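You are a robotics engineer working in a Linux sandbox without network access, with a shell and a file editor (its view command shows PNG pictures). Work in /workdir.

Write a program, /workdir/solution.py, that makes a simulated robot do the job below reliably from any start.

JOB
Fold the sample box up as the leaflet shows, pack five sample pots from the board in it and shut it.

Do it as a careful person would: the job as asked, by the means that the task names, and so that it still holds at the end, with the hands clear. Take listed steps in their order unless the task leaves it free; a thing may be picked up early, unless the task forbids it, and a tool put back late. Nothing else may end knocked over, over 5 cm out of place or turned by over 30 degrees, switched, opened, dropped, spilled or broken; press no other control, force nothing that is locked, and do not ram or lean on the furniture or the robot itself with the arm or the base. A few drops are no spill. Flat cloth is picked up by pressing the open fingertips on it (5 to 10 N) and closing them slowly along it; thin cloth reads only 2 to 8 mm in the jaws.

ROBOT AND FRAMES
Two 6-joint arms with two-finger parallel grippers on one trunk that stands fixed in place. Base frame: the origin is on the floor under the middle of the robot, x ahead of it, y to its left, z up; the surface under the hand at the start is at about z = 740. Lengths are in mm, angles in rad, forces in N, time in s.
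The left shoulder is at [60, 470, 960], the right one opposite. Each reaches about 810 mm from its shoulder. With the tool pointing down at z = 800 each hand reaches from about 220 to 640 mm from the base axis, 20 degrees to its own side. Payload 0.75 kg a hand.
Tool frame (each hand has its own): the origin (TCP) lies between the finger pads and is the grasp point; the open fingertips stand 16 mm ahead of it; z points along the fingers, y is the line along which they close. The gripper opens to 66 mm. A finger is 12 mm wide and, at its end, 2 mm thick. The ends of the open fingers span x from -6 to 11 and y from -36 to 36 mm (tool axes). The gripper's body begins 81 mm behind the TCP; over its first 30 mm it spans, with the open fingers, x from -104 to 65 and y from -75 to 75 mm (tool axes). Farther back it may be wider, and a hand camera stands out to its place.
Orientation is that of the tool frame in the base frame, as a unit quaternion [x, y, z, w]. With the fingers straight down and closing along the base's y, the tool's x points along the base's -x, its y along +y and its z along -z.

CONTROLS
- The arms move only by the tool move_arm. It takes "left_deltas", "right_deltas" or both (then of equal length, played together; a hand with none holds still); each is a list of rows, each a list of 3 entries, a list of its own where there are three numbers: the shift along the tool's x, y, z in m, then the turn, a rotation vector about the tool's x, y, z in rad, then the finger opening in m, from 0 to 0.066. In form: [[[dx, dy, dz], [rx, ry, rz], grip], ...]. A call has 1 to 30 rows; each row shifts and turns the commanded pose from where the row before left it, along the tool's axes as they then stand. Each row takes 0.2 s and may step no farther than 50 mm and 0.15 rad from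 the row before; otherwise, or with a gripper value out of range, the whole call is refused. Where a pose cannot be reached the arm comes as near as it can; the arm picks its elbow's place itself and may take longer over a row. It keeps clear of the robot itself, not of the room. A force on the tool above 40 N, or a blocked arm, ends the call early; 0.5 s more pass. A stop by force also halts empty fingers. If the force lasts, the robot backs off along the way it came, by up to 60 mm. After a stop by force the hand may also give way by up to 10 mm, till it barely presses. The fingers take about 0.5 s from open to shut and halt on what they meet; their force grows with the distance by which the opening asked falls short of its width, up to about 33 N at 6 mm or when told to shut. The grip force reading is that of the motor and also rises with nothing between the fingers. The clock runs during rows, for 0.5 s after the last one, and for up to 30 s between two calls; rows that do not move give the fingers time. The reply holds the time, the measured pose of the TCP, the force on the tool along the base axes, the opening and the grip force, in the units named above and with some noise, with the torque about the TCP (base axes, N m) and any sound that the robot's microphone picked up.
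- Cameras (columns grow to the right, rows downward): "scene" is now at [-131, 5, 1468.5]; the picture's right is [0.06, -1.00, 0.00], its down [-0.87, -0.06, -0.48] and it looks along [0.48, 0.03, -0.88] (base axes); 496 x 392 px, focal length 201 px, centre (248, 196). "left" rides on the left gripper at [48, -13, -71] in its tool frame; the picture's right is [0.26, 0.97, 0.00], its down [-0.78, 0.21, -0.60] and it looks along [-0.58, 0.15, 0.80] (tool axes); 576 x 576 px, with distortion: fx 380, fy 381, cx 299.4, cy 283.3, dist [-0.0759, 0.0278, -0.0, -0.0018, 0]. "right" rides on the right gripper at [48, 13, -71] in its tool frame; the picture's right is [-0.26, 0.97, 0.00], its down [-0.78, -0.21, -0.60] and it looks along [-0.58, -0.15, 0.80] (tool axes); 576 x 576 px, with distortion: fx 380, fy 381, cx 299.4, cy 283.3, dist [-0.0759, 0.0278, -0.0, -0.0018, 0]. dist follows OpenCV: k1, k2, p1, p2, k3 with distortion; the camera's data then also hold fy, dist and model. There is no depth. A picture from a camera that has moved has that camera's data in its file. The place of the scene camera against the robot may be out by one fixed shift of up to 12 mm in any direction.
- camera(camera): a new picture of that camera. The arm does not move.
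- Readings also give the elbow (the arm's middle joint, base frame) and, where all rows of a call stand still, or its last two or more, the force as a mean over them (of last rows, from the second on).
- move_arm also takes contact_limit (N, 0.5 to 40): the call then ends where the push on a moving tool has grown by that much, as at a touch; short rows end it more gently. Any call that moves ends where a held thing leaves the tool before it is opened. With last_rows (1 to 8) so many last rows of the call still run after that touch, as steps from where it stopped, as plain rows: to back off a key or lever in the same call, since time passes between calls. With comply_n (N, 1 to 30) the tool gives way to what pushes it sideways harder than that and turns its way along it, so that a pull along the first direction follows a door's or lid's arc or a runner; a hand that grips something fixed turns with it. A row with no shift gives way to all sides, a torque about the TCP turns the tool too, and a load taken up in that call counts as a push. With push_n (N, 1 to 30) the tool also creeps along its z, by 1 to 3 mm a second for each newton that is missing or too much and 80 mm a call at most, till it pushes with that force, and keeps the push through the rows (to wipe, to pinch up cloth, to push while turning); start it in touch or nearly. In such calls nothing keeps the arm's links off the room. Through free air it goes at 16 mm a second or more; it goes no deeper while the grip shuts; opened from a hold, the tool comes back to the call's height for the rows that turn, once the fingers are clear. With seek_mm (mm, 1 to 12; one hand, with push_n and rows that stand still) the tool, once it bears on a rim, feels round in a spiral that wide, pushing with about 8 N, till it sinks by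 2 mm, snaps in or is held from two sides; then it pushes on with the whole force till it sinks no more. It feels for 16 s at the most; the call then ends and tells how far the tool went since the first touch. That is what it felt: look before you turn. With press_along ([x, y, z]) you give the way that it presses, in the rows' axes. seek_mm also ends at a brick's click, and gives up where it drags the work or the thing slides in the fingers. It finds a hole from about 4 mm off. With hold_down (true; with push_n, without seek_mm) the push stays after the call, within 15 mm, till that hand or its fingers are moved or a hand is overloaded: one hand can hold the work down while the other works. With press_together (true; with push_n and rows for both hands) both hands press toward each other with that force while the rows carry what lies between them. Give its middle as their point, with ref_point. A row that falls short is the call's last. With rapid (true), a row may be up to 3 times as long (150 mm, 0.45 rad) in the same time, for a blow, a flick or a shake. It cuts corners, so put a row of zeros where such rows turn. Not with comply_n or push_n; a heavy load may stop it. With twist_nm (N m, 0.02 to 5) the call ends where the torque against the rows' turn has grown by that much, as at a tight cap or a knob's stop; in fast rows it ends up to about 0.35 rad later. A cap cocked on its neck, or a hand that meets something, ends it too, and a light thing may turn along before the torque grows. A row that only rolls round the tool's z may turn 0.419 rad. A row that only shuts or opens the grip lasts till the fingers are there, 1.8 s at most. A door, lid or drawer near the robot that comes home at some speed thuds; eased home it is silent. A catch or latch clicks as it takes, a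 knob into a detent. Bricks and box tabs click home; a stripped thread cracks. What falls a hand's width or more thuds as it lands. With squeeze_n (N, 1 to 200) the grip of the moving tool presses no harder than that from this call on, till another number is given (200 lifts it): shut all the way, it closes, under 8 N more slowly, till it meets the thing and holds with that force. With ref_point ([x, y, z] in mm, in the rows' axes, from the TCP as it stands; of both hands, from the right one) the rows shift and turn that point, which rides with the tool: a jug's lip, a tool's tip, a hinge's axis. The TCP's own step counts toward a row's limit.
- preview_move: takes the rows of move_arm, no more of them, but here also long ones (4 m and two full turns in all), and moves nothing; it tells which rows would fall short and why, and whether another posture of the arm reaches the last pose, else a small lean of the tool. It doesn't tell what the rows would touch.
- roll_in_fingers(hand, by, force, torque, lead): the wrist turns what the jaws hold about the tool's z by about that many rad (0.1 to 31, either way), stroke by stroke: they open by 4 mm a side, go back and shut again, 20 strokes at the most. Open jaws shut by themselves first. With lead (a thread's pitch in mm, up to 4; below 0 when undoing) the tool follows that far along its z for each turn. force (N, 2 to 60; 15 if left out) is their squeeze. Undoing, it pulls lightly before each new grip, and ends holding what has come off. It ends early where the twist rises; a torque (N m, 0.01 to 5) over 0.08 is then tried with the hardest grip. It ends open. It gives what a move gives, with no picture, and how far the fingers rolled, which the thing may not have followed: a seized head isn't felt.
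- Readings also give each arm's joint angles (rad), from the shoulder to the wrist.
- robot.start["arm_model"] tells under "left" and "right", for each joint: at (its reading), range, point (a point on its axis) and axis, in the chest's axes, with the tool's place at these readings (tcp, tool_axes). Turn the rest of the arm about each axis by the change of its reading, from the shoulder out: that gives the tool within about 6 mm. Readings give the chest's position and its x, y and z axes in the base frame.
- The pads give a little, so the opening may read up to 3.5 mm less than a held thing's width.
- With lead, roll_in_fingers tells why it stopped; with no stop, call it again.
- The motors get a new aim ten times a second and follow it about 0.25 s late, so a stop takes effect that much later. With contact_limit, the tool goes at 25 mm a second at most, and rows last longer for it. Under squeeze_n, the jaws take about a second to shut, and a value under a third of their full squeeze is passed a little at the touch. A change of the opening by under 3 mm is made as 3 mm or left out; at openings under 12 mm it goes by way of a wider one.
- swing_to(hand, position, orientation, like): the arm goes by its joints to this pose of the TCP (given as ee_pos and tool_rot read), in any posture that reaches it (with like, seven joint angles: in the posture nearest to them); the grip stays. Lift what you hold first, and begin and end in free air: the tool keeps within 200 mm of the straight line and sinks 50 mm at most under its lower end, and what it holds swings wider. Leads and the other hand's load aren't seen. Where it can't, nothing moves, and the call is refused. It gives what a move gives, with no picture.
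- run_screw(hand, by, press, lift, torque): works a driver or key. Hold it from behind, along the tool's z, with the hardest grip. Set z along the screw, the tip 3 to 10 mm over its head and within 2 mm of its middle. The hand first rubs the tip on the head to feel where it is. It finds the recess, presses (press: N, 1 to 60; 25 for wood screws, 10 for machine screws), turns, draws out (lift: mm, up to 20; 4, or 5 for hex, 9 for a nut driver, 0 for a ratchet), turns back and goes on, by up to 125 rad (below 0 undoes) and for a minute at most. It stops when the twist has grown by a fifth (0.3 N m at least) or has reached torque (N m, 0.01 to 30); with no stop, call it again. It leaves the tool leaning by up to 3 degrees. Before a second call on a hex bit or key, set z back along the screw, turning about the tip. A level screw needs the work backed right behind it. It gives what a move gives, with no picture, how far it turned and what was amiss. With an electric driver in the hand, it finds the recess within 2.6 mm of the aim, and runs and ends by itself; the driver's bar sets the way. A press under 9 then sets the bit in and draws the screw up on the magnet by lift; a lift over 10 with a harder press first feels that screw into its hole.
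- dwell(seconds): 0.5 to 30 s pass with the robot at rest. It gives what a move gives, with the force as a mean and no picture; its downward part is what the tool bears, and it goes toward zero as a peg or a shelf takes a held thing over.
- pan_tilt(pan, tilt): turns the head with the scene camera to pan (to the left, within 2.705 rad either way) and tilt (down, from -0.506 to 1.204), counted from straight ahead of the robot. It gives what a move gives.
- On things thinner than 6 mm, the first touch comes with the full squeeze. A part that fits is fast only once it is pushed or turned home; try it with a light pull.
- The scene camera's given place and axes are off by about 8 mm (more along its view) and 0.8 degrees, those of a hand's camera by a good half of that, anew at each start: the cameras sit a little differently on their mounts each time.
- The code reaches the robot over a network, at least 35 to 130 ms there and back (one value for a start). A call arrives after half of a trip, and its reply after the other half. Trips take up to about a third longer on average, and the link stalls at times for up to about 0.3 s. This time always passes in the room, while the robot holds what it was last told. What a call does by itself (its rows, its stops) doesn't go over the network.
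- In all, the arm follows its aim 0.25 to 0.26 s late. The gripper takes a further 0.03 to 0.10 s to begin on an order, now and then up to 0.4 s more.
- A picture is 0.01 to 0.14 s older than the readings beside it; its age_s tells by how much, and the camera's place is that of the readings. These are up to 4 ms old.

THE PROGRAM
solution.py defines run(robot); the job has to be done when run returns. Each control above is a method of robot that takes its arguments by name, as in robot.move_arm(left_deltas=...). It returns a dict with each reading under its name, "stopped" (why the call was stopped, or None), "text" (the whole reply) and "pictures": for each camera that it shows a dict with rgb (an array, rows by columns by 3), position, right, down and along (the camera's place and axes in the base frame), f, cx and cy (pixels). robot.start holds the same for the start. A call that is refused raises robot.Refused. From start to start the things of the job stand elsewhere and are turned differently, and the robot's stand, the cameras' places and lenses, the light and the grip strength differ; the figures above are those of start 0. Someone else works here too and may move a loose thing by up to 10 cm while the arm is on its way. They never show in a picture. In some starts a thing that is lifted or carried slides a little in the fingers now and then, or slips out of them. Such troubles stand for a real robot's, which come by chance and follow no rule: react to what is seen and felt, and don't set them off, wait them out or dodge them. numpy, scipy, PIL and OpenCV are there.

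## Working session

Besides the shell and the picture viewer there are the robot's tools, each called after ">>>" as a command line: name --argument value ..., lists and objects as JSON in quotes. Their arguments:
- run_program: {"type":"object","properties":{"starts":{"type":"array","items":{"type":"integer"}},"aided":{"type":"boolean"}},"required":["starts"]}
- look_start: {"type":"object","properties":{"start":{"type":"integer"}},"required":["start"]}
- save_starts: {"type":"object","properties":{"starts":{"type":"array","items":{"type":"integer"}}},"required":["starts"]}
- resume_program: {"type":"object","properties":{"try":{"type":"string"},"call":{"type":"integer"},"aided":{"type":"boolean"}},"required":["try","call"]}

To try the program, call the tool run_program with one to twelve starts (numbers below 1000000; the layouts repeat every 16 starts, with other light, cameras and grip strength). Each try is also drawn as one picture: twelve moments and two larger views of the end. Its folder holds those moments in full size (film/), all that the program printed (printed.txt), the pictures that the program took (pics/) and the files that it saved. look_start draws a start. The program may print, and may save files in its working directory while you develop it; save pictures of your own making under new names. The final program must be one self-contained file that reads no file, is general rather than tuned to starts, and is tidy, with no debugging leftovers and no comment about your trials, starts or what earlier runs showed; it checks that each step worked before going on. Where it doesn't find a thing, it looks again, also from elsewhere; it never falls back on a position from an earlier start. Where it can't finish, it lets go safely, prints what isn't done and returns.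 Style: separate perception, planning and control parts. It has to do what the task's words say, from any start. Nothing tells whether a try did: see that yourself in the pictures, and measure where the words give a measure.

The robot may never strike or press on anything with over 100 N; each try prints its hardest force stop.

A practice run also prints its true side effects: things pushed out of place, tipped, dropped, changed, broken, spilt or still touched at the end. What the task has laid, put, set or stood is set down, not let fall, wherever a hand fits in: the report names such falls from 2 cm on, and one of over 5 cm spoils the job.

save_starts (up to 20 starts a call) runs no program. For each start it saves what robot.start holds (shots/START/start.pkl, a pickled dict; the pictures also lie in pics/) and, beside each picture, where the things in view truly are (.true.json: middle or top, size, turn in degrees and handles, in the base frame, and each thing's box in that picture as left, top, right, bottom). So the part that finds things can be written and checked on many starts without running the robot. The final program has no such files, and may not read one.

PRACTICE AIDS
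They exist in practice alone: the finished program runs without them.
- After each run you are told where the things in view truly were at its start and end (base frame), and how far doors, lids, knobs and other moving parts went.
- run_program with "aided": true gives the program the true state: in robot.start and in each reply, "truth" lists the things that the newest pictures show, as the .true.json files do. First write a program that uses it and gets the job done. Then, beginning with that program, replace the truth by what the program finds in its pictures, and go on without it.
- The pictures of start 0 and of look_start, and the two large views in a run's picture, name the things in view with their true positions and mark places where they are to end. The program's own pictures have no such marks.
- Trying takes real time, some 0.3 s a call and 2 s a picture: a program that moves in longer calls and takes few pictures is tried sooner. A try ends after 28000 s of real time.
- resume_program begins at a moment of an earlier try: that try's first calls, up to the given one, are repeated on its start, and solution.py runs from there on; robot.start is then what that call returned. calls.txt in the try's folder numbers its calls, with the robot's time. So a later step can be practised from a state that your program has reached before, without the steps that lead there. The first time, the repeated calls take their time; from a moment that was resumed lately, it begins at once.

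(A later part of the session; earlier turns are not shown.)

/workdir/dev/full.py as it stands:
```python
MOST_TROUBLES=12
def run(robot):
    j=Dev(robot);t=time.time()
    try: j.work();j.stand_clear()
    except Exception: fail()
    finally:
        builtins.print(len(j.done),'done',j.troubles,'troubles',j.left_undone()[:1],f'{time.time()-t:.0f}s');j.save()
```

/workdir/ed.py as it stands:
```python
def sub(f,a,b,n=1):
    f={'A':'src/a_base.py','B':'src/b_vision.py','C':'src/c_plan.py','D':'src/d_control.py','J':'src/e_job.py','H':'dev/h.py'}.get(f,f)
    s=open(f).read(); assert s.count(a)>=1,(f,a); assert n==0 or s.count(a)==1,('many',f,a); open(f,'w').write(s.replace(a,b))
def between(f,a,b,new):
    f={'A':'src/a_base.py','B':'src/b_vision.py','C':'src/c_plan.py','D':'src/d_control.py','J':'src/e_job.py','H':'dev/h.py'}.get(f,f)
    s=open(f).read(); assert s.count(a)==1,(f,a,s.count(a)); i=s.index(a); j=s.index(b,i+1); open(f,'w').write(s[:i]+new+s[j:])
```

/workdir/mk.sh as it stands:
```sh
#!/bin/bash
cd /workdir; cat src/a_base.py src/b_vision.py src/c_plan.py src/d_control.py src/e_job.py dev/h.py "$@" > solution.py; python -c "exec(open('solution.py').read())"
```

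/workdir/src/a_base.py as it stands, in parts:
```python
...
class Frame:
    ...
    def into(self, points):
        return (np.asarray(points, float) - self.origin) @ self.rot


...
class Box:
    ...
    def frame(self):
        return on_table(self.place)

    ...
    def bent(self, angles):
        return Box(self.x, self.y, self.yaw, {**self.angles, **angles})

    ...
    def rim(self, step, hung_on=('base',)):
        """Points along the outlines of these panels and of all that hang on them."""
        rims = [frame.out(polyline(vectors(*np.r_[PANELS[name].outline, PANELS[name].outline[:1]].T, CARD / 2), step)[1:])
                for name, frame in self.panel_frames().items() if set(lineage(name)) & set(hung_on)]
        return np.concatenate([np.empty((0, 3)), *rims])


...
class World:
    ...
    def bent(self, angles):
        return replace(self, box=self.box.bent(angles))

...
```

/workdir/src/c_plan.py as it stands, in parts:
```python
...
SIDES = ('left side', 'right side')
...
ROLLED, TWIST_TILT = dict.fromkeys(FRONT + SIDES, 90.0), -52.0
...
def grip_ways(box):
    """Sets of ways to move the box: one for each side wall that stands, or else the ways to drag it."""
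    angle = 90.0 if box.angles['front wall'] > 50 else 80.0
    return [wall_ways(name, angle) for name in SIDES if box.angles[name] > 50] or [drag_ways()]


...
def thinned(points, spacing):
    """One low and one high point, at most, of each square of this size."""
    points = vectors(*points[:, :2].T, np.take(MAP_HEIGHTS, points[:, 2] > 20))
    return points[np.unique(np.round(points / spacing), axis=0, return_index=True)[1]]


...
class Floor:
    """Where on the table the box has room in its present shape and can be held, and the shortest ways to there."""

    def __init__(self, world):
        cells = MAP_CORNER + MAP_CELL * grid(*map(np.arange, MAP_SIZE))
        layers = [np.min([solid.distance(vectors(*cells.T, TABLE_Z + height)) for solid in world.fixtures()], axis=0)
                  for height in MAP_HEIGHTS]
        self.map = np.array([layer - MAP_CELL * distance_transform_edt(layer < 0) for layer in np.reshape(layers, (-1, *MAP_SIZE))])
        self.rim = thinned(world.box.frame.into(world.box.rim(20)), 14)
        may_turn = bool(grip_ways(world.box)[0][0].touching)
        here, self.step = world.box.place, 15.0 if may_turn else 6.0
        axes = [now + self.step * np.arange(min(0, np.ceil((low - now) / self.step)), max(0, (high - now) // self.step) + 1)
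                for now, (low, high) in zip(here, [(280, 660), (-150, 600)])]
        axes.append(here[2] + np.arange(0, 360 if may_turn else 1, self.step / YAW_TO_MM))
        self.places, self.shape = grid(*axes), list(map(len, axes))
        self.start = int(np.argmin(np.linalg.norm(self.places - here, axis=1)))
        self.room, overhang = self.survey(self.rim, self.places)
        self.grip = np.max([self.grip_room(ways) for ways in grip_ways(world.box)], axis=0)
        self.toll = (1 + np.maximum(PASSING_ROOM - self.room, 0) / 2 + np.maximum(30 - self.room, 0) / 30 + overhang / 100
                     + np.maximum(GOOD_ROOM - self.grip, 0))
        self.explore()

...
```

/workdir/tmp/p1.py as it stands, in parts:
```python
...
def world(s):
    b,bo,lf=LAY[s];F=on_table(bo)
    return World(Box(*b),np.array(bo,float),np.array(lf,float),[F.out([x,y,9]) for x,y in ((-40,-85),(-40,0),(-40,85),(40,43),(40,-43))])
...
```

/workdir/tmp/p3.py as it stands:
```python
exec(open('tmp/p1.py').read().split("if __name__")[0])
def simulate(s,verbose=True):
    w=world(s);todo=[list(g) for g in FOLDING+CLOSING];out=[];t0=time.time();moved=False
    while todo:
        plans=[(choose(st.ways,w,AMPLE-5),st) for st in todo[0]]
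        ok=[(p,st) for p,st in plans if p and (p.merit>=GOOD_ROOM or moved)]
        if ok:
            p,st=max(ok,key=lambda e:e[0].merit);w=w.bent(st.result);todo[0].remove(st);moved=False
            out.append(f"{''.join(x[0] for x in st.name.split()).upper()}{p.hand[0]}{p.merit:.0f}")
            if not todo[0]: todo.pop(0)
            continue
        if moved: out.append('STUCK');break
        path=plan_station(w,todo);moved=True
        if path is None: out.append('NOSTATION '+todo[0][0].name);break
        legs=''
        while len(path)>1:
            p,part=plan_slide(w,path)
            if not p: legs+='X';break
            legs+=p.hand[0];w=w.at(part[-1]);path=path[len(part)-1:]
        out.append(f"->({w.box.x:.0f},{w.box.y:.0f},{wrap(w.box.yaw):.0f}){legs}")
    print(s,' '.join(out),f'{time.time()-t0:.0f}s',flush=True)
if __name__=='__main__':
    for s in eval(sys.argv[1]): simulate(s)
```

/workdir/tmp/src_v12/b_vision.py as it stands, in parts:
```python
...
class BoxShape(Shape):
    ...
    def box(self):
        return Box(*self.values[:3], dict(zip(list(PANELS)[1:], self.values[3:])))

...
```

```bash
cd /workdir && cat > tmp/e.py <<'E'
from ed import *
sub('C', '''        self.rim = thinned(world.box.frame.into(world.box.rim(20)), 14)
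        may_turn = bool(grip_ways(world.box)[0][0].touching)
''', '''        may_turn = bool(grip_ways(world.box)[0][0].touching)
        walled = world.box.bent(ROLLED).rim(20, SIDES if may_turn else ())
        self.rim = thinned(world.box.frame.into(np.r_[world.box.rim(20), walled[world.box.frame.into(walled)[:, 1] < 74]]), 14)
''')
sub('C', '''    """Where on the table the box has room in its present shape and can be held, and the shortest ways to there."""
''', '''    """Where on the table the box has room and can be held, and the shortest ways to there.

    It keeps to places that it can leave again once both side walls stand."""
''')
E
python -c "exec(open('tmp/e.py').read())" && ./mk.sh dev/full.py && (python tmp/p3.py "range(0,8)" > tmp/p3a.txt 2>&1 & python tmp/p3.py "range(8,16)" > tmp/p3b.txt 2>&1; wait); cat tmp/p3a.txt tmp/p3b.txt
```

```text
0 ->(295,260,-19)l RSl17 ->(400,155,46)l LSl20 RBEl20 LFEl20 RFEl20 LBEl14 LSUl20 RSUl20 ->(325,215,161)l FWl12 ->(520,35,31)l LLWl17 RLWl17 LFl17 ->(430,65,-4)r BWl8 Ll14 15s
1 ->(363,214,-98)l LSl20 RSl17 RBEl20 LBEl20 LFEl9 ->(423,184,-133)l RFEl20 LSUl20 RSUl20 ->(333,214,147)l FWl7 ->(618,94,67)l LLWl17 LFl15 RLWl14 ->(348,94,-43)l BWl18 ->(348,94,2)l Ll16 17s
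2 LSl20 ->(490,114,-129)l RSl14 RFEl20 ->(310,114,-119)l RBEl20 LBEl20 LFEl9 LSUl20 RSUl16 ->(310,189,171)ll FWl8 LLWr10 ->(325,-36,6)lr RLWl20 LFl17 ->(325,129,6)l BWl20 Ll20 13s
3 LSl16 RSl10 RBEl20 LBEl20 ->(431,166,-138)l RFEl20 LFEl20 LSUl20 RSUl20 ->(461,106,-133)l FWl-4 ->(611,271,92)l RLWl20 LLWl19 LFl16 ->(416,106,-38)l BWl10 ->(356,136,-18)l Ll11 15s
4 ->(284,176,-4)l RSl20 ->(404,176,61)l LSl20 RFEl20 RBEl20 LFEl20 LBEl19 LSUl20 RSUl20 ->(374,191,146)l FWl9 LLWr12 ->(314,146,-9)l LFl20 RLWl9 BWl10 Ll15 10s
5 RSl20 ->(376,251,82)l LSl20 RFEl20 RBEl20 LFEl20 LBEl9 LSUl20 RSUl20 ->(331,191,117)l FWl-1 ->(646,191,82)l RLWl20 LFl17 LLWl12 ->(511,-19,-148)lll BWr9 Lr14 14s
6 ->(400,340,-65)l LSl18 RSl14 RFEl20 RBEl20 LBEl20 LFEl11 LSUl20 RSUl20 ->(325,205,145)l FWl7 ->(505,535,140)l LFl20 LLWl17 RLWl11 ->(325,145,5)l BWl20 Ll15 11s
7 LSl20 RSl17 RFEl20 RBEl20 LFEl20 LBEl20 LSUl20 RSUl20 ->(344,217,134)l FWl1 ->(509,442,129)l LLWl17 LFl14 RLWl14 ->(389,142,-21)l BWl9 Ll11 11s
8 ->(288,245,-63)l RSl14 ->(438,215,-118)l LSl15 RFEl20 RBEl20 LFEl20 LBEl20 LSUl20 RSUl20 ->(318,230,167)l FWl2 ->(588,80,67)l RLWl20 LLWl17 LFl13 ->(378,110,-33)l BWl9 Ll15 16s
9 ->(308,274,-68)l RSl17 ->(428,184,-133)l LSl20 RFEl20 RBEl20 LFEl20 LBEl13 LSUl20 RSUl20 ->(338,214,132)l FWl0 ->(533,289,57)l RLWl20 LLWl16 LFl14 ->(338,139,-33)l BWl13 Ll15 14s
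10 ->(290,85,-29)l RSr10 ->(395,160,61)l LSl17 RFEl20 RBEl20 LFEl20 LBEl10 LSUl20 RSUl20 ->(320,220,166)l FWl7 ->(530,40,36)ll LLWl19 LFl17 ->(380,250,21)l RLWl17 ->(350,130,-34)l BWl12 Ll20 16s
11 ->(381,128,-80)l LSl19 ->(411,173,-140)lll RSl20 RFEl20 RBEl20 LBEl19 ->(486,113,-145)l LFEl10 RSUl20 LSUl13 ->(456,113,-140)l FWl2 ->(321,413,-175)l LLWl17 LFl17 ->(471,98,90)ll RLWl17 ->(306,158,-5)l BWl10 ->(321,128,-5)l Ll12 20s
12 LSl20 ->(471,294,-137)l RSl20 RFEl20 RBEl20 LFEl20 LBEl20 LSUl20 RSUl20 ->(321,219,153)l FWl7 ->(516,294,48)l RLWl17 LFl17 LLWl14 ->(351,129,-32)l BWl10 Ll20 11s
13 ->(358,256,-96)l RSl20 ->(358,226,-86)l LSl17 RBEl20 LBEl17 RFEl9 ->(463,136,-111)l LFEl20 LSUl20 RSUl16 ->(313,181,124)llll FWl-5 ->(583,271,94)l LLWl20 RLWl14 ->(328,136,4)ll LFl17 BWl20 ->(328,136,4) Ll7 29s
14 LSl17 ->(398,170,-113)l RSl17 RBEl20 LFEl20 LBEl20 RFEl17 LSUl20 RSUl20 ->(323,230,142)l FWl1 ->(563,50,37)l LLWl20 LFl17 ->(428,215,37)l RLWl16 BWl8 ->(323,140,7)l Ll11 13s
15 LSl10 ->(381,261,-86)l RSl18 RFEl20 RBEl20 LBEl20 LFEl9 LSUl20 RSUl20 ->(336,216,154)l FWl8 ->(636,261,54)l LLWl20 RLWl20 LFl17 ->(381,111,-36)l BWl11 Ll20 12s
```

>>> run_program --starts '[17,18,21,23,26,27,29,30,31,19,22,28]' --aided true

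```text
start 17: the program ran to its end; ended at 1657 s after 650 calls; force stops 1, the hardest at 55 N; side effects: none; picture: runs/107_start17/film.png
truly, at the start (base frame, mm): sample box middle [315.0, 136.0, 741.0], turned -98.0 degrees; sample pot middle [314.0, -292.0, 761.0], turned -177.0 degrees; sample box inside top [316.0, 135.0, 743.0], turned -98.0 degrees; sample pot middle [412.0, -152.0, 761.0], turned 115.0 degrees; sample pot middle [322.0, -141.0, 761.0], turned 132.0 degrees; sample pot middle [363.0, -222.0, 761.0], turned 149.0 degrees; sample pot middle [273.0, -211.0, 761.0], turned 166.0 degrees; sample box right side middle [297.0, 11.0, 741.0], turned to 0.0 degrees (shut 90.0, open 0.0); sample box right back ear middle [395.0, -3.0, 741.0], turned to 0.0 degrees (shut 90.0, open 0.0); sample box back wall middle [413.0, 122.0, 741.0], turned to -0.0 degrees (shut 90.0, open 0.0); sample box right lid wing middle [492.0, -6.0, 741.0], turned to 0.0 degrees (shut 90.0, open 0.0); sample box lid middle [505.0, 109.0, 741.0], turned to 0.0 degrees (shut 90.0, open 0.0); sample box front wall middle [217.0, 149.0, 741.0], turned to -0.0 degrees (shut 90.0, open 0.0); board middle [330.0, -199.0, 744.0], turned 145.0 degrees; sample box left back ear middle [429.0, 247.0, 741.0], turned to 0.0 degrees (shut 90.0, open 0.0); sample box left side middle [332.0, 260.0, 741.0], turned to 0.0 degrees (shut 90.0, open 0.0)
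truly, at the end (base frame, mm): sample box middle [340.0, 106.0, 741.0], turned -32.0 degrees; board middle [330.0, -199.0, 744.0], turned 145.0 degrees
truly, parts that move: sample box right side turns from 90 (shut) to 0 (open) degrees: 0 at the start, 0 to 142.6 on the way, 89.4 at the end; sample box right back ear turns from 90 (shut) to 0 (open) degrees: 0 at the start, -13.9 to 142.5 on the way, 89.4 at the end; sample box back wall turns from 90 (shut) to 0 (open) degrees: -0 at the start, -0.4 to 90.5 on the way, 87.4 at the end; sample box right lid wing turns from 90 (shut) to 0 (open) degrees: 0 at the start, 0 to 170.3 on the way, 100.6 at the end; sample box lid turns from 90 (shut) to 0 (open) degrees: 0 at the start, -0.1 to 92 on the way, 92 at the end; sample box front wall turns from 90 (shut) to 0 (open) degrees: -0 at the start, -0 to 90.7 on the way, 89.4 at the end; sample box left back ear turns from 90 (shut) to 0 (open) degrees: 0 at the start, -21.7 to 144.9 on the way, 89.4 at the end; sample box left side turns from 90 (shut) to 0 (open) degrees: 0 at the start, 0 to 145.6 on the way, 89.4 at the end
15 done 2 troubles [] 1709s

start 18: the program ran to its end; ended at 945 s after 377 calls; force stops 0; side effects: none; picture: runs/107_start18/film.png
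truly, at the start (base frame, mm): sample box middle [295.0, 113.0, 741.0], turned -119.0 degrees; sample pot middle [453.0, -335.0, 761.0], turned -144.0 degrees; sample box inside top [297.0, 113.0, 743.0], turned -119.0 degrees; sample pot middle [458.0, -165.0, 761.0], turned 148.0 degrees; sample pot middle [374.0, -290.0, 761.0], turned -161.0 degrees; sample pot middle [455.0, -250.0, 761.0], turned -178.0 degrees; sample pot middle [377.0, -205.0, 761.0], turned 165.0 degrees; sample box back wall middle [381.0, 65.0, 741.0], turned to -0.0 degrees (shut 90.0, open 0.0); sample box right back ear middle [319.0, -44.0, 741.0], turned to 0.0 degrees (shut 90.0, open 0.0); sample box lid middle [463.0, 19.0, 741.0], turned to 0.0 degrees (shut 90.0, open 0.0); sample box right lid wing middle [408.0, -83.0, 741.0], turned to 0.0 degrees (shut 90.0, open 0.0); sample box right side middle [233.0, 4.0, 741.0], turned to 0.0 degrees (shut 90.0, open 0.0); sample box left back ear middle [443.0, 175.0, 741.0], turned to 0.0 degrees (shut 90.0, open 0.0); sample box lid flap middle [540.0, -25.0, 741.0], turned to 0.0 degrees (shut 90.0, open 0.0); sample box left lid wing middle [522.0, 118.0, 741.0], turned to 0.0 degrees (shut 90.0, open 0.0); sample box front wall middle [209.0, 162.0, 741.0], turned to -0.0 degrees (shut 90.0, open 0.0)
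truly, at the end (base frame, mm): sample box middle [359.0, 8.0, 742.0], turned 119.0 degrees; sample pot middle [451.0, -343.0, 761.0], turned -137.0 degrees; sample box inside top [358.0, 7.0, 743.0], turned 119.0 degrees; sample pot middle [436.0, -174.0, 761.0], turned 155.0 degrees; sample pot middle [367.0, -308.0, 761.0], turned -154.0 degrees; sample pot middle [443.0, -258.0, 761.0], turned -171.0 degrees; sample pot middle [360.0, -223.0, 761.0], turned 172.0 degrees; sample box right back ear middle [213.0, 71.0, 742.0], turned to 1.3 degrees (shut 90.0, open 0.0); sample box right side middle [299.0, 118.0, 742.0], turned to 0.6 degrees (shut 90.0, open 0.0); sample box back wall middle [273.0, -40.0, 742.0], turned to 0.0 degrees (shut 90.0, open 0.0); sample box right lid wing middle [133.0, 16.0, 742.0], turned to 0.7 degrees (shut 90.0, open 0.0); sample box lid middle [191.0, -84.0, 742.0], turned to -0.0 degrees (shut 90.0, open 0.0); sample box left back ear middle [323.0, -131.0, 766.0], turned to -2.8 degrees (shut 90.0, open 0.0); sample box right front ear middle [387.0, 166.0, 742.0], turned to 1.0 degrees (shut 90.0, open 0.0); sample box left side middle [409.0, -83.0, 766.0], turned to 85.7 degrees (shut 90.0, open 0.0); sample box front wall middle [446.0, 55.0, 742.0], turned to -0.0 degrees (shut 90.0, open 0.0)
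truly, parts that move: sample box back wall turns from 90 (shut) to 0 (open) degrees: -0 at the start, -0.5 to 4.6 on the way, 0 at the end; sample box right back ear turns from 90 (shut) to 0 (open) degrees: 0 at the start, 0 to 1.3 on the way, 1.3 at the end; sample box lid turns from 90 (shut) to 0 (open) degrees: 0 at the start, -0.1 to 5.1 on the way, -0 at the end; sample box right lid wing turns from 90 (shut) to 0 (open) degrees: 0 at the start, 0 to 1 on the way, 0.7 at the end; sample box right side turns from 90 (shut) to 0 (open) degrees: 0 at the start, 0 to 0.6 on the way, 0.6 at the end; sample box left back ear turns from 90 (shut) to 0 (open) degrees: 0 at the start, -22.1 to 3.6 on the way, -2.8 at the end; sample box lid flap turns from 90 (shut) to 0 (open) degrees: 0 at the start, 0 to 1.2 on the way, 1.2 at the end; sample box left lid wing turns from 90 (shut) to 0 (open) degrees: 0 at the start, 0 to 0.1 on the way, 0.1 at the end
Traceback (most recent call last): | File "solution.py", line 2497, in fold | File "solution.py", line 2572, in next_step | File "solution.py", line 2586, in move_box | <run_path>.Trouble: the box has not followed the hand
1 done 13 troubles ['right side'] 866s

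start 21: the program ran to its end; ended at 2247 s after 843 calls; force stops 3, the hardest at 53 N; side effects: none; picture: runs/107_start21/film.png
truly, at the start (base frame, mm): sample box middle [301.0, 221.0, 741.0], turned 27.0 degrees; sample pot middle [240.0, -67.0, 761.0], turned 65.0 degrees; sample box inside top [300.0, 222.0, 743.0], turned 27.0 degrees; sample pot middle [318.0, -219.0, 761.0], turned -3.0 degrees; sample pot middle [370.0, -144.0, 761.0], turned 14.0 degrees; sample pot middle [331.0, -69.0, 761.0], turned 48.0 degrees; sample pot middle [279.0, -143.0, 761.0], turned 31.0 degrees; board middle [315.0, -125.0, 744.0], turned 27.0 degrees; sample box left front ear middle [234.0, 75.0, 741.0], turned to -0.0 degrees (shut 90.0, open 0.0); sample box front wall middle [345.0, 133.0, 741.0], turned to -0.0 degrees (shut 90.0, open 0.0); sample box wall top middle [358.0, 108.0, 741.0], turned to -0.0 degrees (shut 90.0, open 0.0); sample box left side middle [188.0, 164.0, 741.0], turned to 0.0 degrees (shut 90.0, open 0.0); sample box inner wall middle [370.0, 84.0, 741.0], turned to -0.0 degrees (shut 90.0, open 0.0); sample box back wall middle [256.0, 309.0, 741.0], turned to -0.0 degrees (shut 90.0, open 0.0); sample box right front ear middle [458.0, 189.0, 741.0], turned to -0.0 degrees (shut 90.0, open 0.0); sample box right side middle [413.0, 278.0, 741.0], turned to 0.0 degrees (shut 90.0, open 0.0)
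truly, at the end (base frame, mm): sample box middle [382.0, 125.0, 741.0], turned -35.0 degrees; sample pot middle [425.0, 105.0, 755.0], turned 69.0 degrees; sample box inside top [383.0, 126.0, 743.0], turned -35.0 degrees; sample pot middle [404.0, 67.0, 755.0], turned 6.0 degrees; sample pot middle [384.0, 121.0, 755.0], turned 100.0 degrees; sample pot middle [364.0, 166.0, 755.0], turned -66.0 degrees; sample pot middle [327.0, 136.0, 755.0], turned -85.0 degrees; sample box wall top middle [341.0, 67.0, 792.0], turned to 73.7 degrees (shut 90.0, open 0.0); sample box front wall middle [339.0, 64.0, 766.0], turned to 89.7 degrees (shut 90.0, open 0.0); sample box inner wall middle [343.0, 70.0, 768.0], turned to 105.1 degrees (shut 90.0, open 0.0); sample box lid flap middle [449.0, 219.0, 900.0], turned to 58.5 degrees (shut 90.0, open 0.0); sample box right side middle [465.0, 66.0, 766.0], turned to 88.5 degrees (shut 90.0, open 0.0); sample box left side middle [299.0, 184.0, 766.0], turned to 88.4 degrees (shut 90.0, open 0.0); sample box lid middle [456.0, 229.0, 820.0], turned to 74.7 degrees (shut 90.0, open 0.0); board middle [315.0, -126.0, 744.0], turned 27.0 degrees; sample box right back ear middle [481.0, 134.0, 767.0], turned to 103.3 degrees (shut 90.0, open 0.0)
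truly, parts that move: sample box left front ear turns from 90 (shut) to 0 (open) degrees: -0 at the start, -17.3 to 143.8 on the way, 89.9 at the end; sample box front wall turns from 90 (shut) to 0 (open) degrees: -0 at the start, -0.3 to 91 on the way, 89.7 at the end; sample box wall top turns from 90 (shut) to 0 (open) degrees: -0 at the start, -0.1 to 96.9 on the way, 73.7 at the end; sample box left side turns from 90 (shut) to 0 (open) degrees: 0 at the start, 0 to 144 on the way, 88.4 at the end; sample box inner wall turns from 90 (shut) to 0 (open) degrees: -0 at the start, -1.3 to 109.8 on the way, 105.1 at the end; sample box back wall turns from 90 (shut) to 0 (open) degrees: -0 at the start, -1.1 to 20.3 on the way, 11.2 at the end; sample box right front ear turns from 90 (shut) to 0 (open) degrees: -0 at the start, -16.5 to 142 on the way, 89.6 at the end; sample box right side turns from 90 (shut) to 0 (open) degrees: 0 at the start, 0 to 143.7 on the way, 88.5 at the end
Traceback (most recent call last): | File "solution.py", line 2499, in fold | File "solution.py", line 2378, in fold_lid | File "solution.py", line 2221, in confirm | <run_path>.Astray: the box is not where it was
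14 done 13 troubles ['lid'] 2257s

start 23: the program ran to its end; ended at 1449 s after 571 calls; force stops 1, the hardest at 51 N; side effects: none; picture: runs/107_start23/film.png
truly, at the start (base frame, mm): sample box middle [404.0, 277.0, 741.0], turned -96.0 degrees; sample pot middle [378.0, 3.0, 761.0], turned -148.0 degrees; sample box inside top [405.0, 277.0, 743.0], turned -96.0 degrees; sample pot middle [453.0, -127.0, 761.0], turned -97.0 degrees; sample pot middle [453.0, -37.0, 761.0], turned -114.0 degrees; sample pot middle [528.0, -77.0, 761.0], turned -80.0 degrees; sample pot middle [378.0, -87.0, 761.0], turned -131.0 degrees; board middle [434.0, -72.0, 744.0], turned -118.0 degrees; sample box right side middle [389.0, 151.0, 741.0], turned to 0.0 degrees (shut 90.0, open 0.0); sample box right front ear middle [290.0, 163.0, 741.0], turned to -0.0 degrees (shut 90.0, open 0.0); sample box front wall middle [305.0, 288.0, 741.0], turned to -0.0 degrees (shut 90.0, open 0.0); sample box wall top middle [278.0, 291.0, 741.0], turned to -0.0 degrees (shut 90.0, open 0.0); sample box right back ear middle [487.0, 141.0, 741.0], turned to 0.0 degrees (shut 90.0, open 0.0); sample box inner wall middle [250.0, 294.0, 741.0], turned to -0.0 degrees (shut 90.0, open 0.0); sample box back wall middle [502.0, 266.0, 741.0], turned to -0.0 degrees (shut 90.0, open 0.0); sample box left side middle [418.0, 402.0, 741.0], turned to 0.0 degrees (shut 90.0, open 0.0)
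truly, at the end (base frame, mm): 
truly, parts that move: sample box right side turns from 90 (shut) to 0 (open) degrees: 0 at the start, 0 to 143.4 on the way, 89.4 at the end; sample box right front ear turns from 90 (shut) to 0 (open) degrees: -0 at the start, -15.3 to 145.6 on the way, 89.6 at the end; sample box front wall turns from 90 (shut) to 0 (open) degrees: -0 at the start, -0.4 to 90.6 on the way, 89.4 at the end; sample box wall top turns from 90 (shut) to 0 (open) degrees: -0 at the start, -0 to 98 on the way, 86.9 at the end; sample box right back ear turns from 90 (shut) to 0 (open) degrees: 0 at the start, -15.9 to 140.4 on the way, 89.4 at the end; sample box inner wall turns from 90 (shut) to 0 (open) degrees: -0 at the start, -1.6 to 109.7 on the way, 92.3 at the end; sample box back wall turns from 90 (shut) to 0 (open) degrees: -0 at the start, -0.8 to 91.3 on the way, 87.2 at the end; sample box left side turns from 90 (shut) to 0 (open) degrees: 0 at the start, 0 to 144.9 on the way, 89.3 at the end
15 done 1 troubles [] 1528s

start 26: the program ran to its end; ended at 1900 s after 739 calls; force stops 1, the hardest at 44 N; side effects: none; picture: runs/107_start26/film.png
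truly, at the start (base frame, mm): sample box middle [326.0, 103.0, 741.0], turned -29.0 degrees; sample pot middle [381.0, -243.0, 761.0], turned -70.0 degrees; sample box inside top [327.0, 104.0, 743.0], turned -29.0 degrees; sample pot middle [444.0, -106.0, 761.0], turned -19.0 degrees; sample pot middle [373.0, -153.0, 761.0], turned -53.0 degrees; sample pot middle [302.0, -199.0, 761.0], turned -87.0 degrees; sample pot middle [452.0, -196.0, 761.0], turned -36.0 degrees; board middle [395.0, -186.0, 744.0], turned -57.0 degrees; sample box front wall middle [277.0, 16.0, 741.0], turned to -0.0 degrees (shut 90.0, open 0.0); sample box wall top middle [264.0, -8.0, 741.0], turned to -0.0 degrees (shut 90.0, open 0.0); sample box left side middle [216.0, 164.0, 741.0], turned to 0.0 degrees (shut 90.0, open 0.0); sample box left front ear middle [167.0, 77.0, 741.0], turned to -0.0 degrees (shut 90.0, open 0.0); sample box inner wall middle [250.0, -32.0, 741.0], turned to -0.0 degrees (shut 90.0, open 0.0); sample box back wall middle [374.0, 189.0, 741.0], turned to -0.0 degrees (shut 90.0, open 0.0); sample box right front ear middle [387.0, -46.0, 741.0], turned to -0.0 degrees (shut 90.0, open 0.0); sample box right side middle [436.0, 41.0, 741.0], turned to 0.0 degrees (shut 90.0, open 0.0)
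truly, at the end (base frame, mm): sample box middle [332.0, 93.0, 741.0], turned -33.0 degrees; board middle [395.0, -186.0, 744.0], turned -57.0 degrees
truly, parts that move: sample box front wall turns from 90 (shut) to 0 (open) degrees: -0 at the start, -0.1 to 91.1 on the way, 89.5 at the end; sample box wall top turns from 90 (shut) to 0 (open) degrees: -0 at the start, -0 to 98.6 on the way, 80.7 at the end; sample box left side turns from 90 (shut) to 0 (open) degrees: 0 at the start, 0 to 142.5 on the way, 89.4 at the end; sample box left front ear turns from 90 (shut) to 0 (open) degrees: -0 at the start, -13.5 to 150.8 on the way, 89.6 at the end; sample box inner wall turns from 90 (shut) to 0 (open) degrees: -0 at the start, -3.2 to 111.1 on the way, 98.3 at the end; sample box back wall turns from 90 (shut) to 0 (open) degrees: -0 at the start, -0.5 to 90.6 on the way, 87.4 at the end; sample box right front ear turns from 90 (shut) to 0 (open) degrees: -0 at the start, -11.2 to 145.8 on the way, 89.6 at the end; sample box right side turns from 90 (shut) to 0 (open) degrees: 0 at the start, 0 to 141.4 on the way, 89.4 at the end
15 done 5 troubles [] 1903s

start 27: the program ran to its end; ended at 1971 s after 766 calls; force stops 3, the hardest at 57 N; side effects: none; picture: runs/107_start27/film.png
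truly, at the start (base frame, mm): sample box middle [327.0, 128.0, 741.0], turned -80.0 degrees; sample pot middle [309.0, -106.0, 761.0], turned 85.0 degrees; sample box inside top [329.0, 129.0, 743.0], turned -80.0 degrees; sample pot middle [311.0, -197.0, 761.0], turned 68.0 degrees; sample pot middle [235.0, -159.0, 761.0], turned 102.0 degrees; sample pot middle [387.0, -235.0, 761.0], turned 34.0 degrees; sample pot middle [385.0, -144.0, 761.0], turned 51.0 degrees; board middle [329.0, -161.0, 744.0], turned 64.0 degrees; sample box right front ear middle [251.0, -13.0, 741.0], turned to -0.0 degrees (shut 90.0, open 0.0); sample box front wall middle [230.0, 111.0, 741.0], turned to -0.0 degrees (shut 90.0, open 0.0); sample box right side middle [349.0, 4.0, 741.0], turned to 0.0 degrees (shut 90.0, open 0.0); sample box wall top middle [202.0, 106.0, 741.0], turned to -0.0 degrees (shut 90.0, open 0.0); sample box inner wall middle [175.0, 101.0, 741.0], turned to -0.0 degrees (shut 90.0, open 0.0); sample box right back ear middle [446.0, 22.0, 741.0], turned to 0.0 degrees (shut 90.0, open 0.0); sample box back wall middle [424.0, 146.0, 741.0], turned to -0.0 degrees (shut 90.0, open 0.0); sample box left front ear middle [206.0, 235.0, 741.0], turned to -0.0 degrees (shut 90.0, open 0.0)
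truly, at the end (base frame, mm): sample box middle [320.0, 131.0, 741.0], turned -3.0 degrees; box leaflet middle [562.0, 531.0, 873.0], turned -85.0 degrees; board middle [329.0, -161.0, 744.0], turned 64.0 degrees
truly, parts that move: sample box right front ear turns from 90 (shut) to 0 (open) degrees: -0 at the start, -14.5 to 139.5 on the way, 89.6 at the end; sample box front wall turns from 90 (shut) to 0 (open) degrees: -0 at the start, -0 to 90.6 on the way, 89.5 at the end; sample box right side turns from 90 (shut) to 0 (open) degrees: 0 at the start, 0 to 143.1 on the way, 89.5 at the end; sample box wall top turns from 90 (shut) to 0 (open) degrees: -0 at the start, -0 to 98.1 on the way, 81.6 at the end; sample box inner wall turns from 90 (shut) to 0 (open) degrees: -0 at the start, -0.2 to 109.3 on the way, 97.5 at the end; sample box right back ear turns from 90 (shut) to 0 (open) degrees: 0 at the start, -14.8 to 151.6 on the way, 89.4 at the end; sample box back wall turns from 90 (shut) to 0 (open) degrees: -0 at the start, -0.8 to 91.1 on the way, 87.3 at the end; sample box left front ear turns from 90 (shut) to 0 (open) degrees: -0 at the start, -27.8 to 145.2 on the way, 89.6 at the end
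15 done 5 troubles [] 1955s

start 29: the program ran to its end; ended at 1416 s after 562 calls; force stops 0; side effects: none; picture: runs/107_start29/film.png
truly, at the start (base frame, mm): sample box middle [304.0, 293.0, 741.0], turned -96.0 degrees; sample pot middle [363.0, -121.0, 761.0], turned 157.0 degrees; sample box inside top [306.0, 292.0, 743.0], turned -96.0 degrees; sample pot middle [325.0, -196.0, 761.0], turned -169.0 degrees; sample pot middle [402.0, -45.0, 761.0], turned 123.0 degrees; sample pot middle [311.0, -46.0, 761.0], turned 140.0 degrees; sample pot middle [273.0, -122.0, 761.0], turned 174.0 degrees; sample box back wall middle [402.0, 282.0, 741.0], turned to -0.0 degrees (shut 90.0, open 0.0); sample box right side middle [290.0, 167.0, 741.0], turned to 0.0 degrees (shut 90.0, open 0.0); sample box right back ear middle [388.0, 157.0, 741.0], turned to 0.0 degrees (shut 90.0, open 0.0); board middle [328.0, -102.0, 744.0], turned 153.0 degrees; sample box front wall middle [206.0, 303.0, 741.0], turned to -0.0 degrees (shut 90.0, open 0.0); sample box lid middle [495.0, 272.0, 741.0], turned to -0.0 degrees (shut 90.0, open 0.0); sample box right lid wing middle [486.0, 157.0, 741.0], turned to 0.0 degrees (shut 90.0, open 0.0); sample box left side middle [317.0, 418.0, 741.0], turned to 0.0 degrees (shut 90.0, open 0.0); sample box left back ear middle [415.0, 407.0, 741.0], turned to 0.0 degrees (shut 90.0, open 0.0)
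truly, at the end (base frame, mm): sample box middle [464.0, 285.0, 742.0], turned 92.0 degrees; sample pot middle [363.0, -121.0, 761.0], turned 157.0 degrees; sample box inside top [462.0, 285.0, 743.0], turned 92.0 degrees; sample pot middle [325.0, -196.0, 761.0], turned -169.0 degrees; sample pot middle [402.0, -45.0, 761.0], turned 123.0 degrees; sample pot middle [311.0, -46.0, 761.0], turned 140.0 degrees; sample pot middle [273.0, -122.0, 761.0], turned 174.0 degrees; sample box left side middle [468.0, 183.0, 766.0], turned to 89.1 degrees (shut 90.0, open 0.0); sample box left front ear middle [538.0, 215.0, 766.0], turned to 89.6 degrees (shut 90.0, open 0.0); sample box left back ear middle [394.0, 207.0, 766.0], turned to 85.0 degrees (shut 90.0, open 0.0); sample box wall top middle [535.0, 287.0, 791.0], turned to 82.7 degrees (shut 90.0, open 0.0); sample box inner wall middle [531.0, 287.0, 767.0], turned to 96.4 degrees (shut 90.0, open 0.0); sample box front wall middle [538.0, 288.0, 766.0], turned to 89.5 degrees (shut 90.0, open 0.0); sample box back wall middle [365.0, 281.0, 742.0], turned to -0.0 degrees (shut 90.0, open 0.0); sample box right back ear middle [388.0, 356.0, 766.0], turned to 85.2 degrees (shut 90.0, open 0.0); sample box right side middle [460.0, 387.0, 766.0], turned to 88.9 degrees (shut 90.0, open 0.0)
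truly, parts that move: sample box back wall turns from 90 (shut) to 0 (open) degrees: -0 at the start, -0.9 to 0.8 on the way, -0 at the end; sample box right side turns from 90 (shut) to 0 (open) degrees: 0 at the start, 0 to 143.5 on the way, 88.9 at the end; sample box right back ear turns from 90 (shut) to 0 (open) degrees: 0 at the start, -16.4 to 145.2 on the way, 85.2 at the end; sample box front wall turns from 90 (shut) to 0 (open) degrees: -0 at the start, -0.1 to 90.6 on the way, 89.5 at the end; sample box lid turns from 90 (shut) to 0 (open) degrees: -0 at the start, -0.9 to 0.1 on the way, 0 at the end; sample box right lid wing turns from 90 (shut) to 0 (open) degrees: 0 at the start, 0 to 1.1 on the way, 1.1 at the end; sample box left side turns from 90 (shut) to 0 (open) degrees: 0 at the start, 0 to 147.1 on the way, 89.1 at the end; sample box left back ear turns from 90 (shut) to 0 (open) degrees: 0 at the start, -25.9 to 145.2 on the way, 85 at the end
Traceback (most recent call last): | File "solution.py", line 2583, in move_box | File "solution.py", line 2399, in slide | File "solution.py", line 2244, in expect | <run_path>.Trouble: the wall is not between the fingers
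9 done 13 troubles ['left lid wing'] 1426s

start 30: the program ran to its end; ended at 2267 s after 850 calls; force stops 4, the hardest at 40 N; side effects: none; picture: runs/107_start30/film.png
truly, at the start (base frame, mm): sample box middle [338.0, 290.0, 741.0], turned -123.0 degrees; sample pot middle [368.0, -85.0, 761.0], turned -78.0 degrees; sample box inside top [340.0, 289.0, 743.0], turned -123.0 degrees; sample pot middle [421.0, -158.0, 761.0], turned -61.0 degrees; sample pot middle [452.0, -73.0, 761.0], turned -44.0 degrees; sample pot middle [284.0, -97.0, 761.0], turned -112.0 degrees; sample pot middle [337.0, -170.0, 761.0], turned -95.0 degrees; sample box back wall middle [421.0, 235.0, 741.0], turned to -0.0 degrees (shut 90.0, open 0.0); board middle [374.0, -125.0, 744.0], turned -82.0 degrees; sample box right side middle [269.0, 184.0, 741.0], turned to 0.0 degrees (shut 90.0, open 0.0); sample box right back ear middle [351.0, 130.0, 741.0], turned to 0.0 degrees (shut 90.0, open 0.0); sample box front wall middle [256.0, 344.0, 741.0], turned to -0.0 degrees (shut 90.0, open 0.0); sample box lid middle [499.0, 184.0, 741.0], turned to 0.0 degrees (shut 90.0, open 0.0); sample box right lid wing middle [438.0, 85.0, 741.0], turned to 0.0 degrees (shut 90.0, open 0.0); sample box left side middle [408.0, 395.0, 741.0], turned to 0.0 degrees (shut 90.0, open 0.0); sample box wall top middle [233.0, 359.0, 741.0], turned to -0.0 degrees (shut 90.0, open 0.0)
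truly, at the end (base frame, mm): sample box middle [413.0, 89.0, 741.0], turned 18.0 degrees; sample pot middle [456.0, 135.0, 755.0], turned 6.0 degrees; sample box inside top [413.0, 90.0, 743.0], turned 18.0 degrees; sample pot middle [469.0, 77.0, 755.0], turned -51.0 degrees; sample pot middle [344.0, 98.0, 755.0], turned -165.0 degrees; sample pot middle [405.0, 94.0, 755.0], turned 99.0 degrees; sample pot middle [368.0, 38.0, 755.0], turned -107.0 degrees; sample box right lid wing middle [479.0, 191.0, 848.0], turned to 101.2 degrees (shut 90.0, open 0.0); sample box lid flap middle [393.0, 153.0, 924.0], turned to 57.2 degrees (shut 90.0, open 0.0); sample box lid middle [385.0, 180.0, 847.0], turned to 48.3 degrees (shut 90.0, open 0.0); sample box right back ear middle [462.0, 179.0, 765.0], turned to 88.3 degrees (shut 90.0, open 0.0); sample box right side middle [510.0, 119.0, 766.0], turned to 91.6 degrees (shut 90.0, open 0.0); sample box back wall middle [386.0, 175.0, 760.0], turned to 49.8 degrees (shut 90.0, open 0.0); sample box left lid wing middle [297.0, 133.0, 848.0], turned to 87.4 degrees (shut 90.0, open 0.0); sample box wall top middle [435.0, 21.0, 791.0], turned to 84.4 degrees (shut 90.0, open 0.0); sample box inner wall middle [434.0, 25.0, 767.0], turned to 94.7 degrees (shut 90.0, open 0.0)
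truly, parts that move: sample box back wall turns from 90 (shut) to 0 (open) degrees: -0 at the start, -0.8 to 90.5 on the way, 49.8 at the end; sample box right side turns from 90 (shut) to 0 (open) degrees: 0 at the start, 0 to 145.3 on the way, 91.6 at the end; sample box right back ear turns from 90 (shut) to 0 (open) degrees: 0 at the start, -20.8 to 143.5 on the way, 88.3 at the end; sample box front wall turns from 90 (shut) to 0 (open) degrees: -0 at the start, -0.2 to 90.7 on the way, 89.4 at the end; sample box lid turns from 90 (shut) to 0 (open) degrees: 0 at the start, -0.7 to 83.1 on the way, 48.3 at the end; sample box right lid wing turns from 90 (shut) to 0 (open) degrees: 0 at the start, 0 to 170.5 on the way, 101.2 at the end; sample box left side turns from 90 (shut) to 0 (open) degrees: 0 at the start, 0 to 148.4 on the way, 90.1 at the end; sample box wall top turns from 90 (shut) to 0 (open) degrees: -0 at the start, -0 to 98 on the way, 84.4 at the end
 stopped: stopped in row 30 (left hand): the force on the tool passed its limit at 40 N (the readings are from after the stop); the commanded pose is now the measured one | Traceback (most recent call last): | File "solution.py", line 2552, in recover | File "solution.py", line 2557, in recover | File "solution.py", line 2137, in look | <run_path>.Trouble: the box is not to be seen as it should be
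14 done 13 troubles ['lid'] 2275s

start 31: the program ran to its end; ended at 1959 s after 757 calls; force stops 1, the hardest at 40 N; side effects: none; picture: runs/107_start31/film.png
truly, at the start (base frame, mm): sample box middle [381.0, 261.0, 741.0], turned -51.0 degrees; sample pot middle [469.0, -88.0, 761.0], turned 134.0 degrees; sample box inside top [382.0, 262.0, 743.0], turned -51.0 degrees; sample pot middle [513.0, -167.0, 761.0], turned 151.0 degrees; sample pot middle [423.0, -159.0, 761.0], turned 168.0 degrees; sample pot middle [467.0, -238.0, 761.0], turned -175.0 degrees; sample pot middle [559.0, -95.0, 761.0], turned 117.0 degrees; sample box front wall middle [304.0, 199.0, 741.0], turned to -0.0 degrees (shut 90.0, open 0.0); sample box wall top middle [282.0, 181.0, 741.0], turned to -0.0 degrees (shut 90.0, open 0.0); sample box right side middle [460.0, 162.0, 741.0], turned to 0.0 degrees (shut 90.0, open 0.0); sample box right front ear middle [382.0, 100.0, 741.0], turned to -0.0 degrees (shut 90.0, open 0.0); sample box inner wall middle [261.0, 164.0, 741.0], turned to -0.0 degrees (shut 90.0, open 0.0); sample box back wall middle [458.0, 323.0, 741.0], turned to -0.0 degrees (shut 90.0, open 0.0); sample box left side middle [302.0, 359.0, 741.0], turned to 0.0 degrees (shut 90.0, open 0.0); sample box left front ear middle [224.0, 296.0, 741.0], turned to -0.0 degrees (shut 90.0, open 0.0); sample box right back ear middle [536.0, 224.0, 741.0], turned to 0.0 degrees (shut 90.0, open 0.0)
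truly, at the end (base frame, mm): sample box middle [366.0, 128.0, 741.0], turned -31.0 degrees; sample pot middle [366.0, 128.0, 755.0], turned 179.0 degrees; sample box inside top [367.0, 129.0, 743.0], turned -31.0 degrees; sample pot middle [328.0, 177.0, 755.0], turned 154.0 degrees; sample pot middle [421.0, 123.0, 755.0], turned -33.0 degrees; sample pot middle [309.0, 135.0, 755.0], turned -104.0 degrees; sample pot middle [398.0, 80.0, 755.0], turned -131.0 degrees; sample box wall top middle [330.0, 67.0, 791.0], turned to 90.1 degrees (shut 90.0, open 0.0); sample box lid flap middle [462.0, 289.0, 884.0], turned to 54.0 degrees (shut 90.0, open 0.0); sample box front wall middle [328.0, 64.0, 766.0], turned to 89.4 degrees (shut 90.0, open 0.0); sample box inner wall middle [332.0, 70.0, 766.0], turned to 89.1 degrees (shut 90.0, open 0.0); sample box right front ear middle [392.0, 30.0, 766.0], turned to 89.6 degrees (shut 90.0, open 0.0); sample box lid middle [447.0, 265.0, 807.0], turned to 50.9 degrees (shut 90.0, open 0.0); sample box right side middle [453.0, 76.0, 766.0], turned to 89.6 degrees (shut 90.0, open 0.0); sample box left side middle [278.0, 180.0, 766.0], turned to 89.3 degrees (shut 90.0, open 0.0); sample box left lid wing middle [360.0, 300.0, 819.0], turned to 100.4 degrees (shut 90.0, open 0.0)
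truly, parts that move: sample box front wall turns from 90 (shut) to 0 (open) degrees: -0 at the start, -0.1 to 91.3 on the way, 89.4 at the end; sample box wall top turns from 90 (shut) to 0 (open) degrees: -0 at the start, -0 to 98.5 on the way, 90.1 at the end; sample box right side turns from 90 (shut) to 0 (open) degrees: 0 at the start, 0 to 144.2 on the way, 89.6 at the end; sample box right front ear turns from 90 (shut) to 0 (open) degrees: -0 at the start, -17.8 to 140.2 on the way, 89.6 at the end; sample box inner wall turns from 90 (shut) to 0 (open) degrees: -0 at the start, -2 to 109.1 on the way, 89.1 at the end; sample box back wall turns from 90 (shut) to 0 (open) degrees: -0 at the start, -0.6 to 11.7 on the way, 7.5 at the end; sample box left side turns from 90 (shut) to 0 (open) degrees: 0 at the start, 0 to 145.5 on the way, 89.3 at the end; sample box left front ear turns from 90 (shut) to 0 (open) degrees: -0 at the start, -21.1 to 142.1 on the way, 89.6 at the end
Traceback (most recent call last): | File "solution.py", line 2499, in fold | File "solution.py", line 2378, in fold_lid | File "solution.py", line 2221, in confirm | <run_path>.Astray: the box is not where it was
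14 done 13 troubles ['lid'] 1897s

start 19: the program ran to its end; ended at 1856 s after 725 calls; force stops 4, the hardest at 58 N; side effects: none; picture: runs/107_start19/film.png
truly, at the start (base frame, mm): sample box middle [341.0, 211.0, 741.0], turned -88.0 degrees; sample pot middle [330.0, -129.0, 761.0], turned 37.0 degrees; sample box inside top [342.0, 211.0, 743.0], turned -88.0 degrees; sample pot middle [283.0, -58.0, 761.0], turned 71.0 degrees; sample pot middle [373.0, -50.0, 761.0], turned 54.0 degrees; sample pot middle [377.0, -200.0, 761.0], turned 3.0 degrees; sample pot middle [420.0, -121.0, 761.0], turned 20.0 degrees; sample box back wall middle [439.0, 214.0, 741.0], turned to -0.0 degrees (shut 90.0, open 0.0); sample box right side middle [344.0, 85.0, 741.0], turned to 0.0 degrees (shut 90.0, open 0.0); sample box right back ear middle [442.0, 88.0, 741.0], turned to 0.0 degrees (shut 90.0, open 0.0); sample box front wall middle [242.0, 208.0, 741.0], turned to -0.0 degrees (shut 90.0, open 0.0); sample box right front ear middle [244.0, 82.0, 741.0], turned to -0.0 degrees (shut 90.0, open 0.0); sample box lid middle [533.0, 217.0, 741.0], turned to 0.0 degrees (shut 90.0, open 0.0); sample box left side middle [337.0, 337.0, 741.0], turned to 0.0 degrees (shut 90.0, open 0.0); sample box right lid wing middle [539.0, 101.0, 741.0], turned to 0.0 degrees (shut 90.0, open 0.0); sample box left back ear middle [435.0, 340.0, 741.0], turned to 0.0 degrees (shut 90.0, open 0.0)
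truly, at the end (base frame, mm): sample box middle [359.0, 133.0, 741.0], turned -18.0 degrees
truly, parts that move: sample box back wall turns from 90 (shut) to 0 (open) degrees: -0 at the start, -0.9 to 90.6 on the way, 87.4 at the end; sample box right side turns from 90 (shut) to 0 (open) degrees: 0 at the start, 0 to 146.9 on the way, 89.4 at the end; sample box right back ear turns from 90 (shut) to 0 (open) degrees: 0 at the start, -25.1 to 148.8 on the way, 89.4 at the end; sample box front wall turns from 90 (shut) to 0 (open) degrees: -0 at the start, -0.2 to 90.8 on the way, 89.5 at the end; sample box right front ear turns from 90 (shut) to 0 (open) degrees: -0 at the start, -24.8 to 142.1 on the way, 89.6 at the end; sample box lid turns from 90 (shut) to 0 (open) degrees: 0 at the start, 0 to 91.9 on the way, 91.9 at the end; sample box left side turns from 90 (shut) to 0 (open) degrees: 0 at the start, 0 to 148.3 on the way, 89.4 at the end; sample box right lid wing turns from 90 (shut) to 0 (open) degrees: 0 at the start, 0 to 171.6 on the way, 101.4 at the end
15 done 5 troubles [] 1899s

start 22: the program ran to its end; ended at 1489 s after 590 calls; force stops 0; side effects: none; picture: runs/107_start22/film.png
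truly, at the start (base frame, mm): sample box middle [370.0, 232.0, 741.0], turned -65.0 degrees; sample pot middle [491.0, -49.0, 761.0], turned -165.0 degrees; sample box inside top [371.0, 233.0, 743.0], turned -65.0 degrees; sample pot middle [404.0, -22.0, 761.0], turned 178.0 degrees; sample pot middle [506.0, -132.0, 761.0], turned -131.0 degrees; sample pot middle [420.0, -105.0, 761.0], turned -148.0 degrees; sample pot middle [475.0, 35.0, 761.0], turned 161.0 degrees; sample box front wall middle [280.0, 190.0, 741.0], turned to -0.0 degrees (shut 90.0, open 0.0); sample box wall top middle [255.0, 178.0, 741.0], turned to -0.0 degrees (shut 90.0, open 0.0); sample box right front ear middle [333.0, 76.0, 741.0], turned to -0.0 degrees (shut 90.0, open 0.0); sample box inner wall middle [230.0, 167.0, 741.0], turned to -0.0 degrees (shut 90.0, open 0.0); board middle [451.0, -56.0, 744.0], turned -169.0 degrees; sample box right side middle [424.0, 118.0, 741.0], turned to 0.0 degrees (shut 90.0, open 0.0); sample box left front ear middle [225.0, 304.0, 741.0], turned to -0.0 degrees (shut 90.0, open 0.0); sample box back wall middle [459.0, 275.0, 741.0], turned to -0.0 degrees (shut 90.0, open 0.0); sample box right back ear middle [512.0, 161.0, 741.0], turned to 0.0 degrees (shut 90.0, open 0.0)
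truly, at the end (base frame, mm): 
truly, parts that move: sample box front wall turns from 90 (shut) to 0 (open) degrees: -0 at the start, -0.2 to 90.8 on the way, 89.4 at the end; sample box wall top turns from 90 (shut) to 0 (open) degrees: -0 at the start, -0 to 97.9 on the way, 89.6 at the end; sample box right front ear turns from 90 (shut) to 0 (open) degrees: -0 at the start, -10.1 to 137.9 on the way, 89.6 at the end; sample box inner wall turns from 90 (shut) to 0 (open) degrees: -0 at the start, -0.3 to 109.3 on the way, 89.6 at the end; sample box right side turns from 90 (shut) to 0 (open) degrees: 0 at the start, 0 to 140.9 on the way, 89.3 at the end; sample box left front ear turns from 90 (shut) to 0 (open) degrees: -0 at the start, -21.5 to 142.4 on the way, 89.6 at the end; sample box back wall turns from 90 (shut) to 0 (open) degrees: -0 at the start, -1.3 to 90.5 on the way, 87.3 at the end; sample box right back ear turns from 90 (shut) to 0 (open) degrees: 0 at the start, -10.3 to 139.8 on the way, 89.4 at the end
15 done 2 troubles [] 1555s

start 28: the program ran to its end; ended at 1476 s after 563 calls; force stops 0; side effects: none; picture: runs/107_start28/film.png
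truly, at the start (base frame, mm): sample box middle [336.0, 203.0, 741.0], turned -102.0 degrees; sample pot middle [415.0, -126.0, 761.0], turned 168.0 degrees; sample box inside top [337.0, 203.0, 743.0], turned -102.0 degrees; sample pot middle [552.0, -64.0, 761.0], turned 117.0 degrees; sample pot middle [462.0, -55.0, 761.0], turned 134.0 degrees; sample pot middle [458.0, -205.0, 761.0], turned -175.0 degrees; sample pot middle [505.0, -135.0, 761.0], turned 151.0 degrees; sample box right side middle [310.0, 80.0, 741.0], turned to 0.0 degrees (shut 90.0, open 0.0); sample box back wall middle [432.0, 184.0, 741.0], turned to -0.0 degrees (shut 90.0, open 0.0); sample box right back ear middle [407.0, 60.0, 741.0], turned to 0.0 degrees (shut 90.0, open 0.0); sample box front wall middle [239.0, 223.0, 741.0], turned to -0.0 degrees (shut 90.0, open 0.0); sample box right front ear middle [213.0, 100.0, 741.0], turned to -0.0 degrees (shut 90.0, open 0.0); sample box wall top middle [212.0, 229.0, 741.0], turned to -0.0 degrees (shut 90.0, open 0.0); sample box inner wall middle [185.0, 234.0, 741.0], turned to -0.0 degrees (shut 90.0, open 0.0); sample box left side middle [361.0, 327.0, 741.0], turned to 0.0 degrees (shut 90.0, open 0.0); sample box lid middle [524.0, 165.0, 741.0], turned to -0.0 degrees (shut 90.0, open 0.0)
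truly, at the end (base frame, mm): sample box middle [339.0, 131.0, 741.0], turned -17.0 degrees
truly, parts that move: sample box right side turns from 90 (shut) to 0 (open) degrees: 0 at the start, 0 to 144.7 on the way, 89.6 at the end; sample box back wall turns from 90 (shut) to 0 (open) degrees: -0 at the start, -0.6 to 90.5 on the way, 87.4 at the end; sample box right back ear turns from 90 (shut) to 0 (open) degrees: 0 at the start, -19.4 to 144.8 on the way, 89.4 at the end; sample box front wall turns from 90 (shut) to 0 (open) degrees: -0 at the start, -0.1 to 90.8 on the way, 89.4 at the end; sample box right front ear turns from 90 (shut) to 0 (open) degrees: -0 at the start, -19 to 143.9 on the way, 89.6 at the end; sample box wall top turns from 90 (shut) to 0 (open) degrees: -0 at the start, -0 to 98.2 on the way, 90.9 at the end; sample box inner wall turns from 90 (shut) to 0 (open) degrees: -0 at the start, -0.2 to 109.5 on the way, 88.3 at the end; sample box left side turns from 90 (shut) to 0 (open) degrees: 0 at the start, 0 to 147.3 on the way, 89.3 at the end
15 done 0 troubles [] 1530s
```

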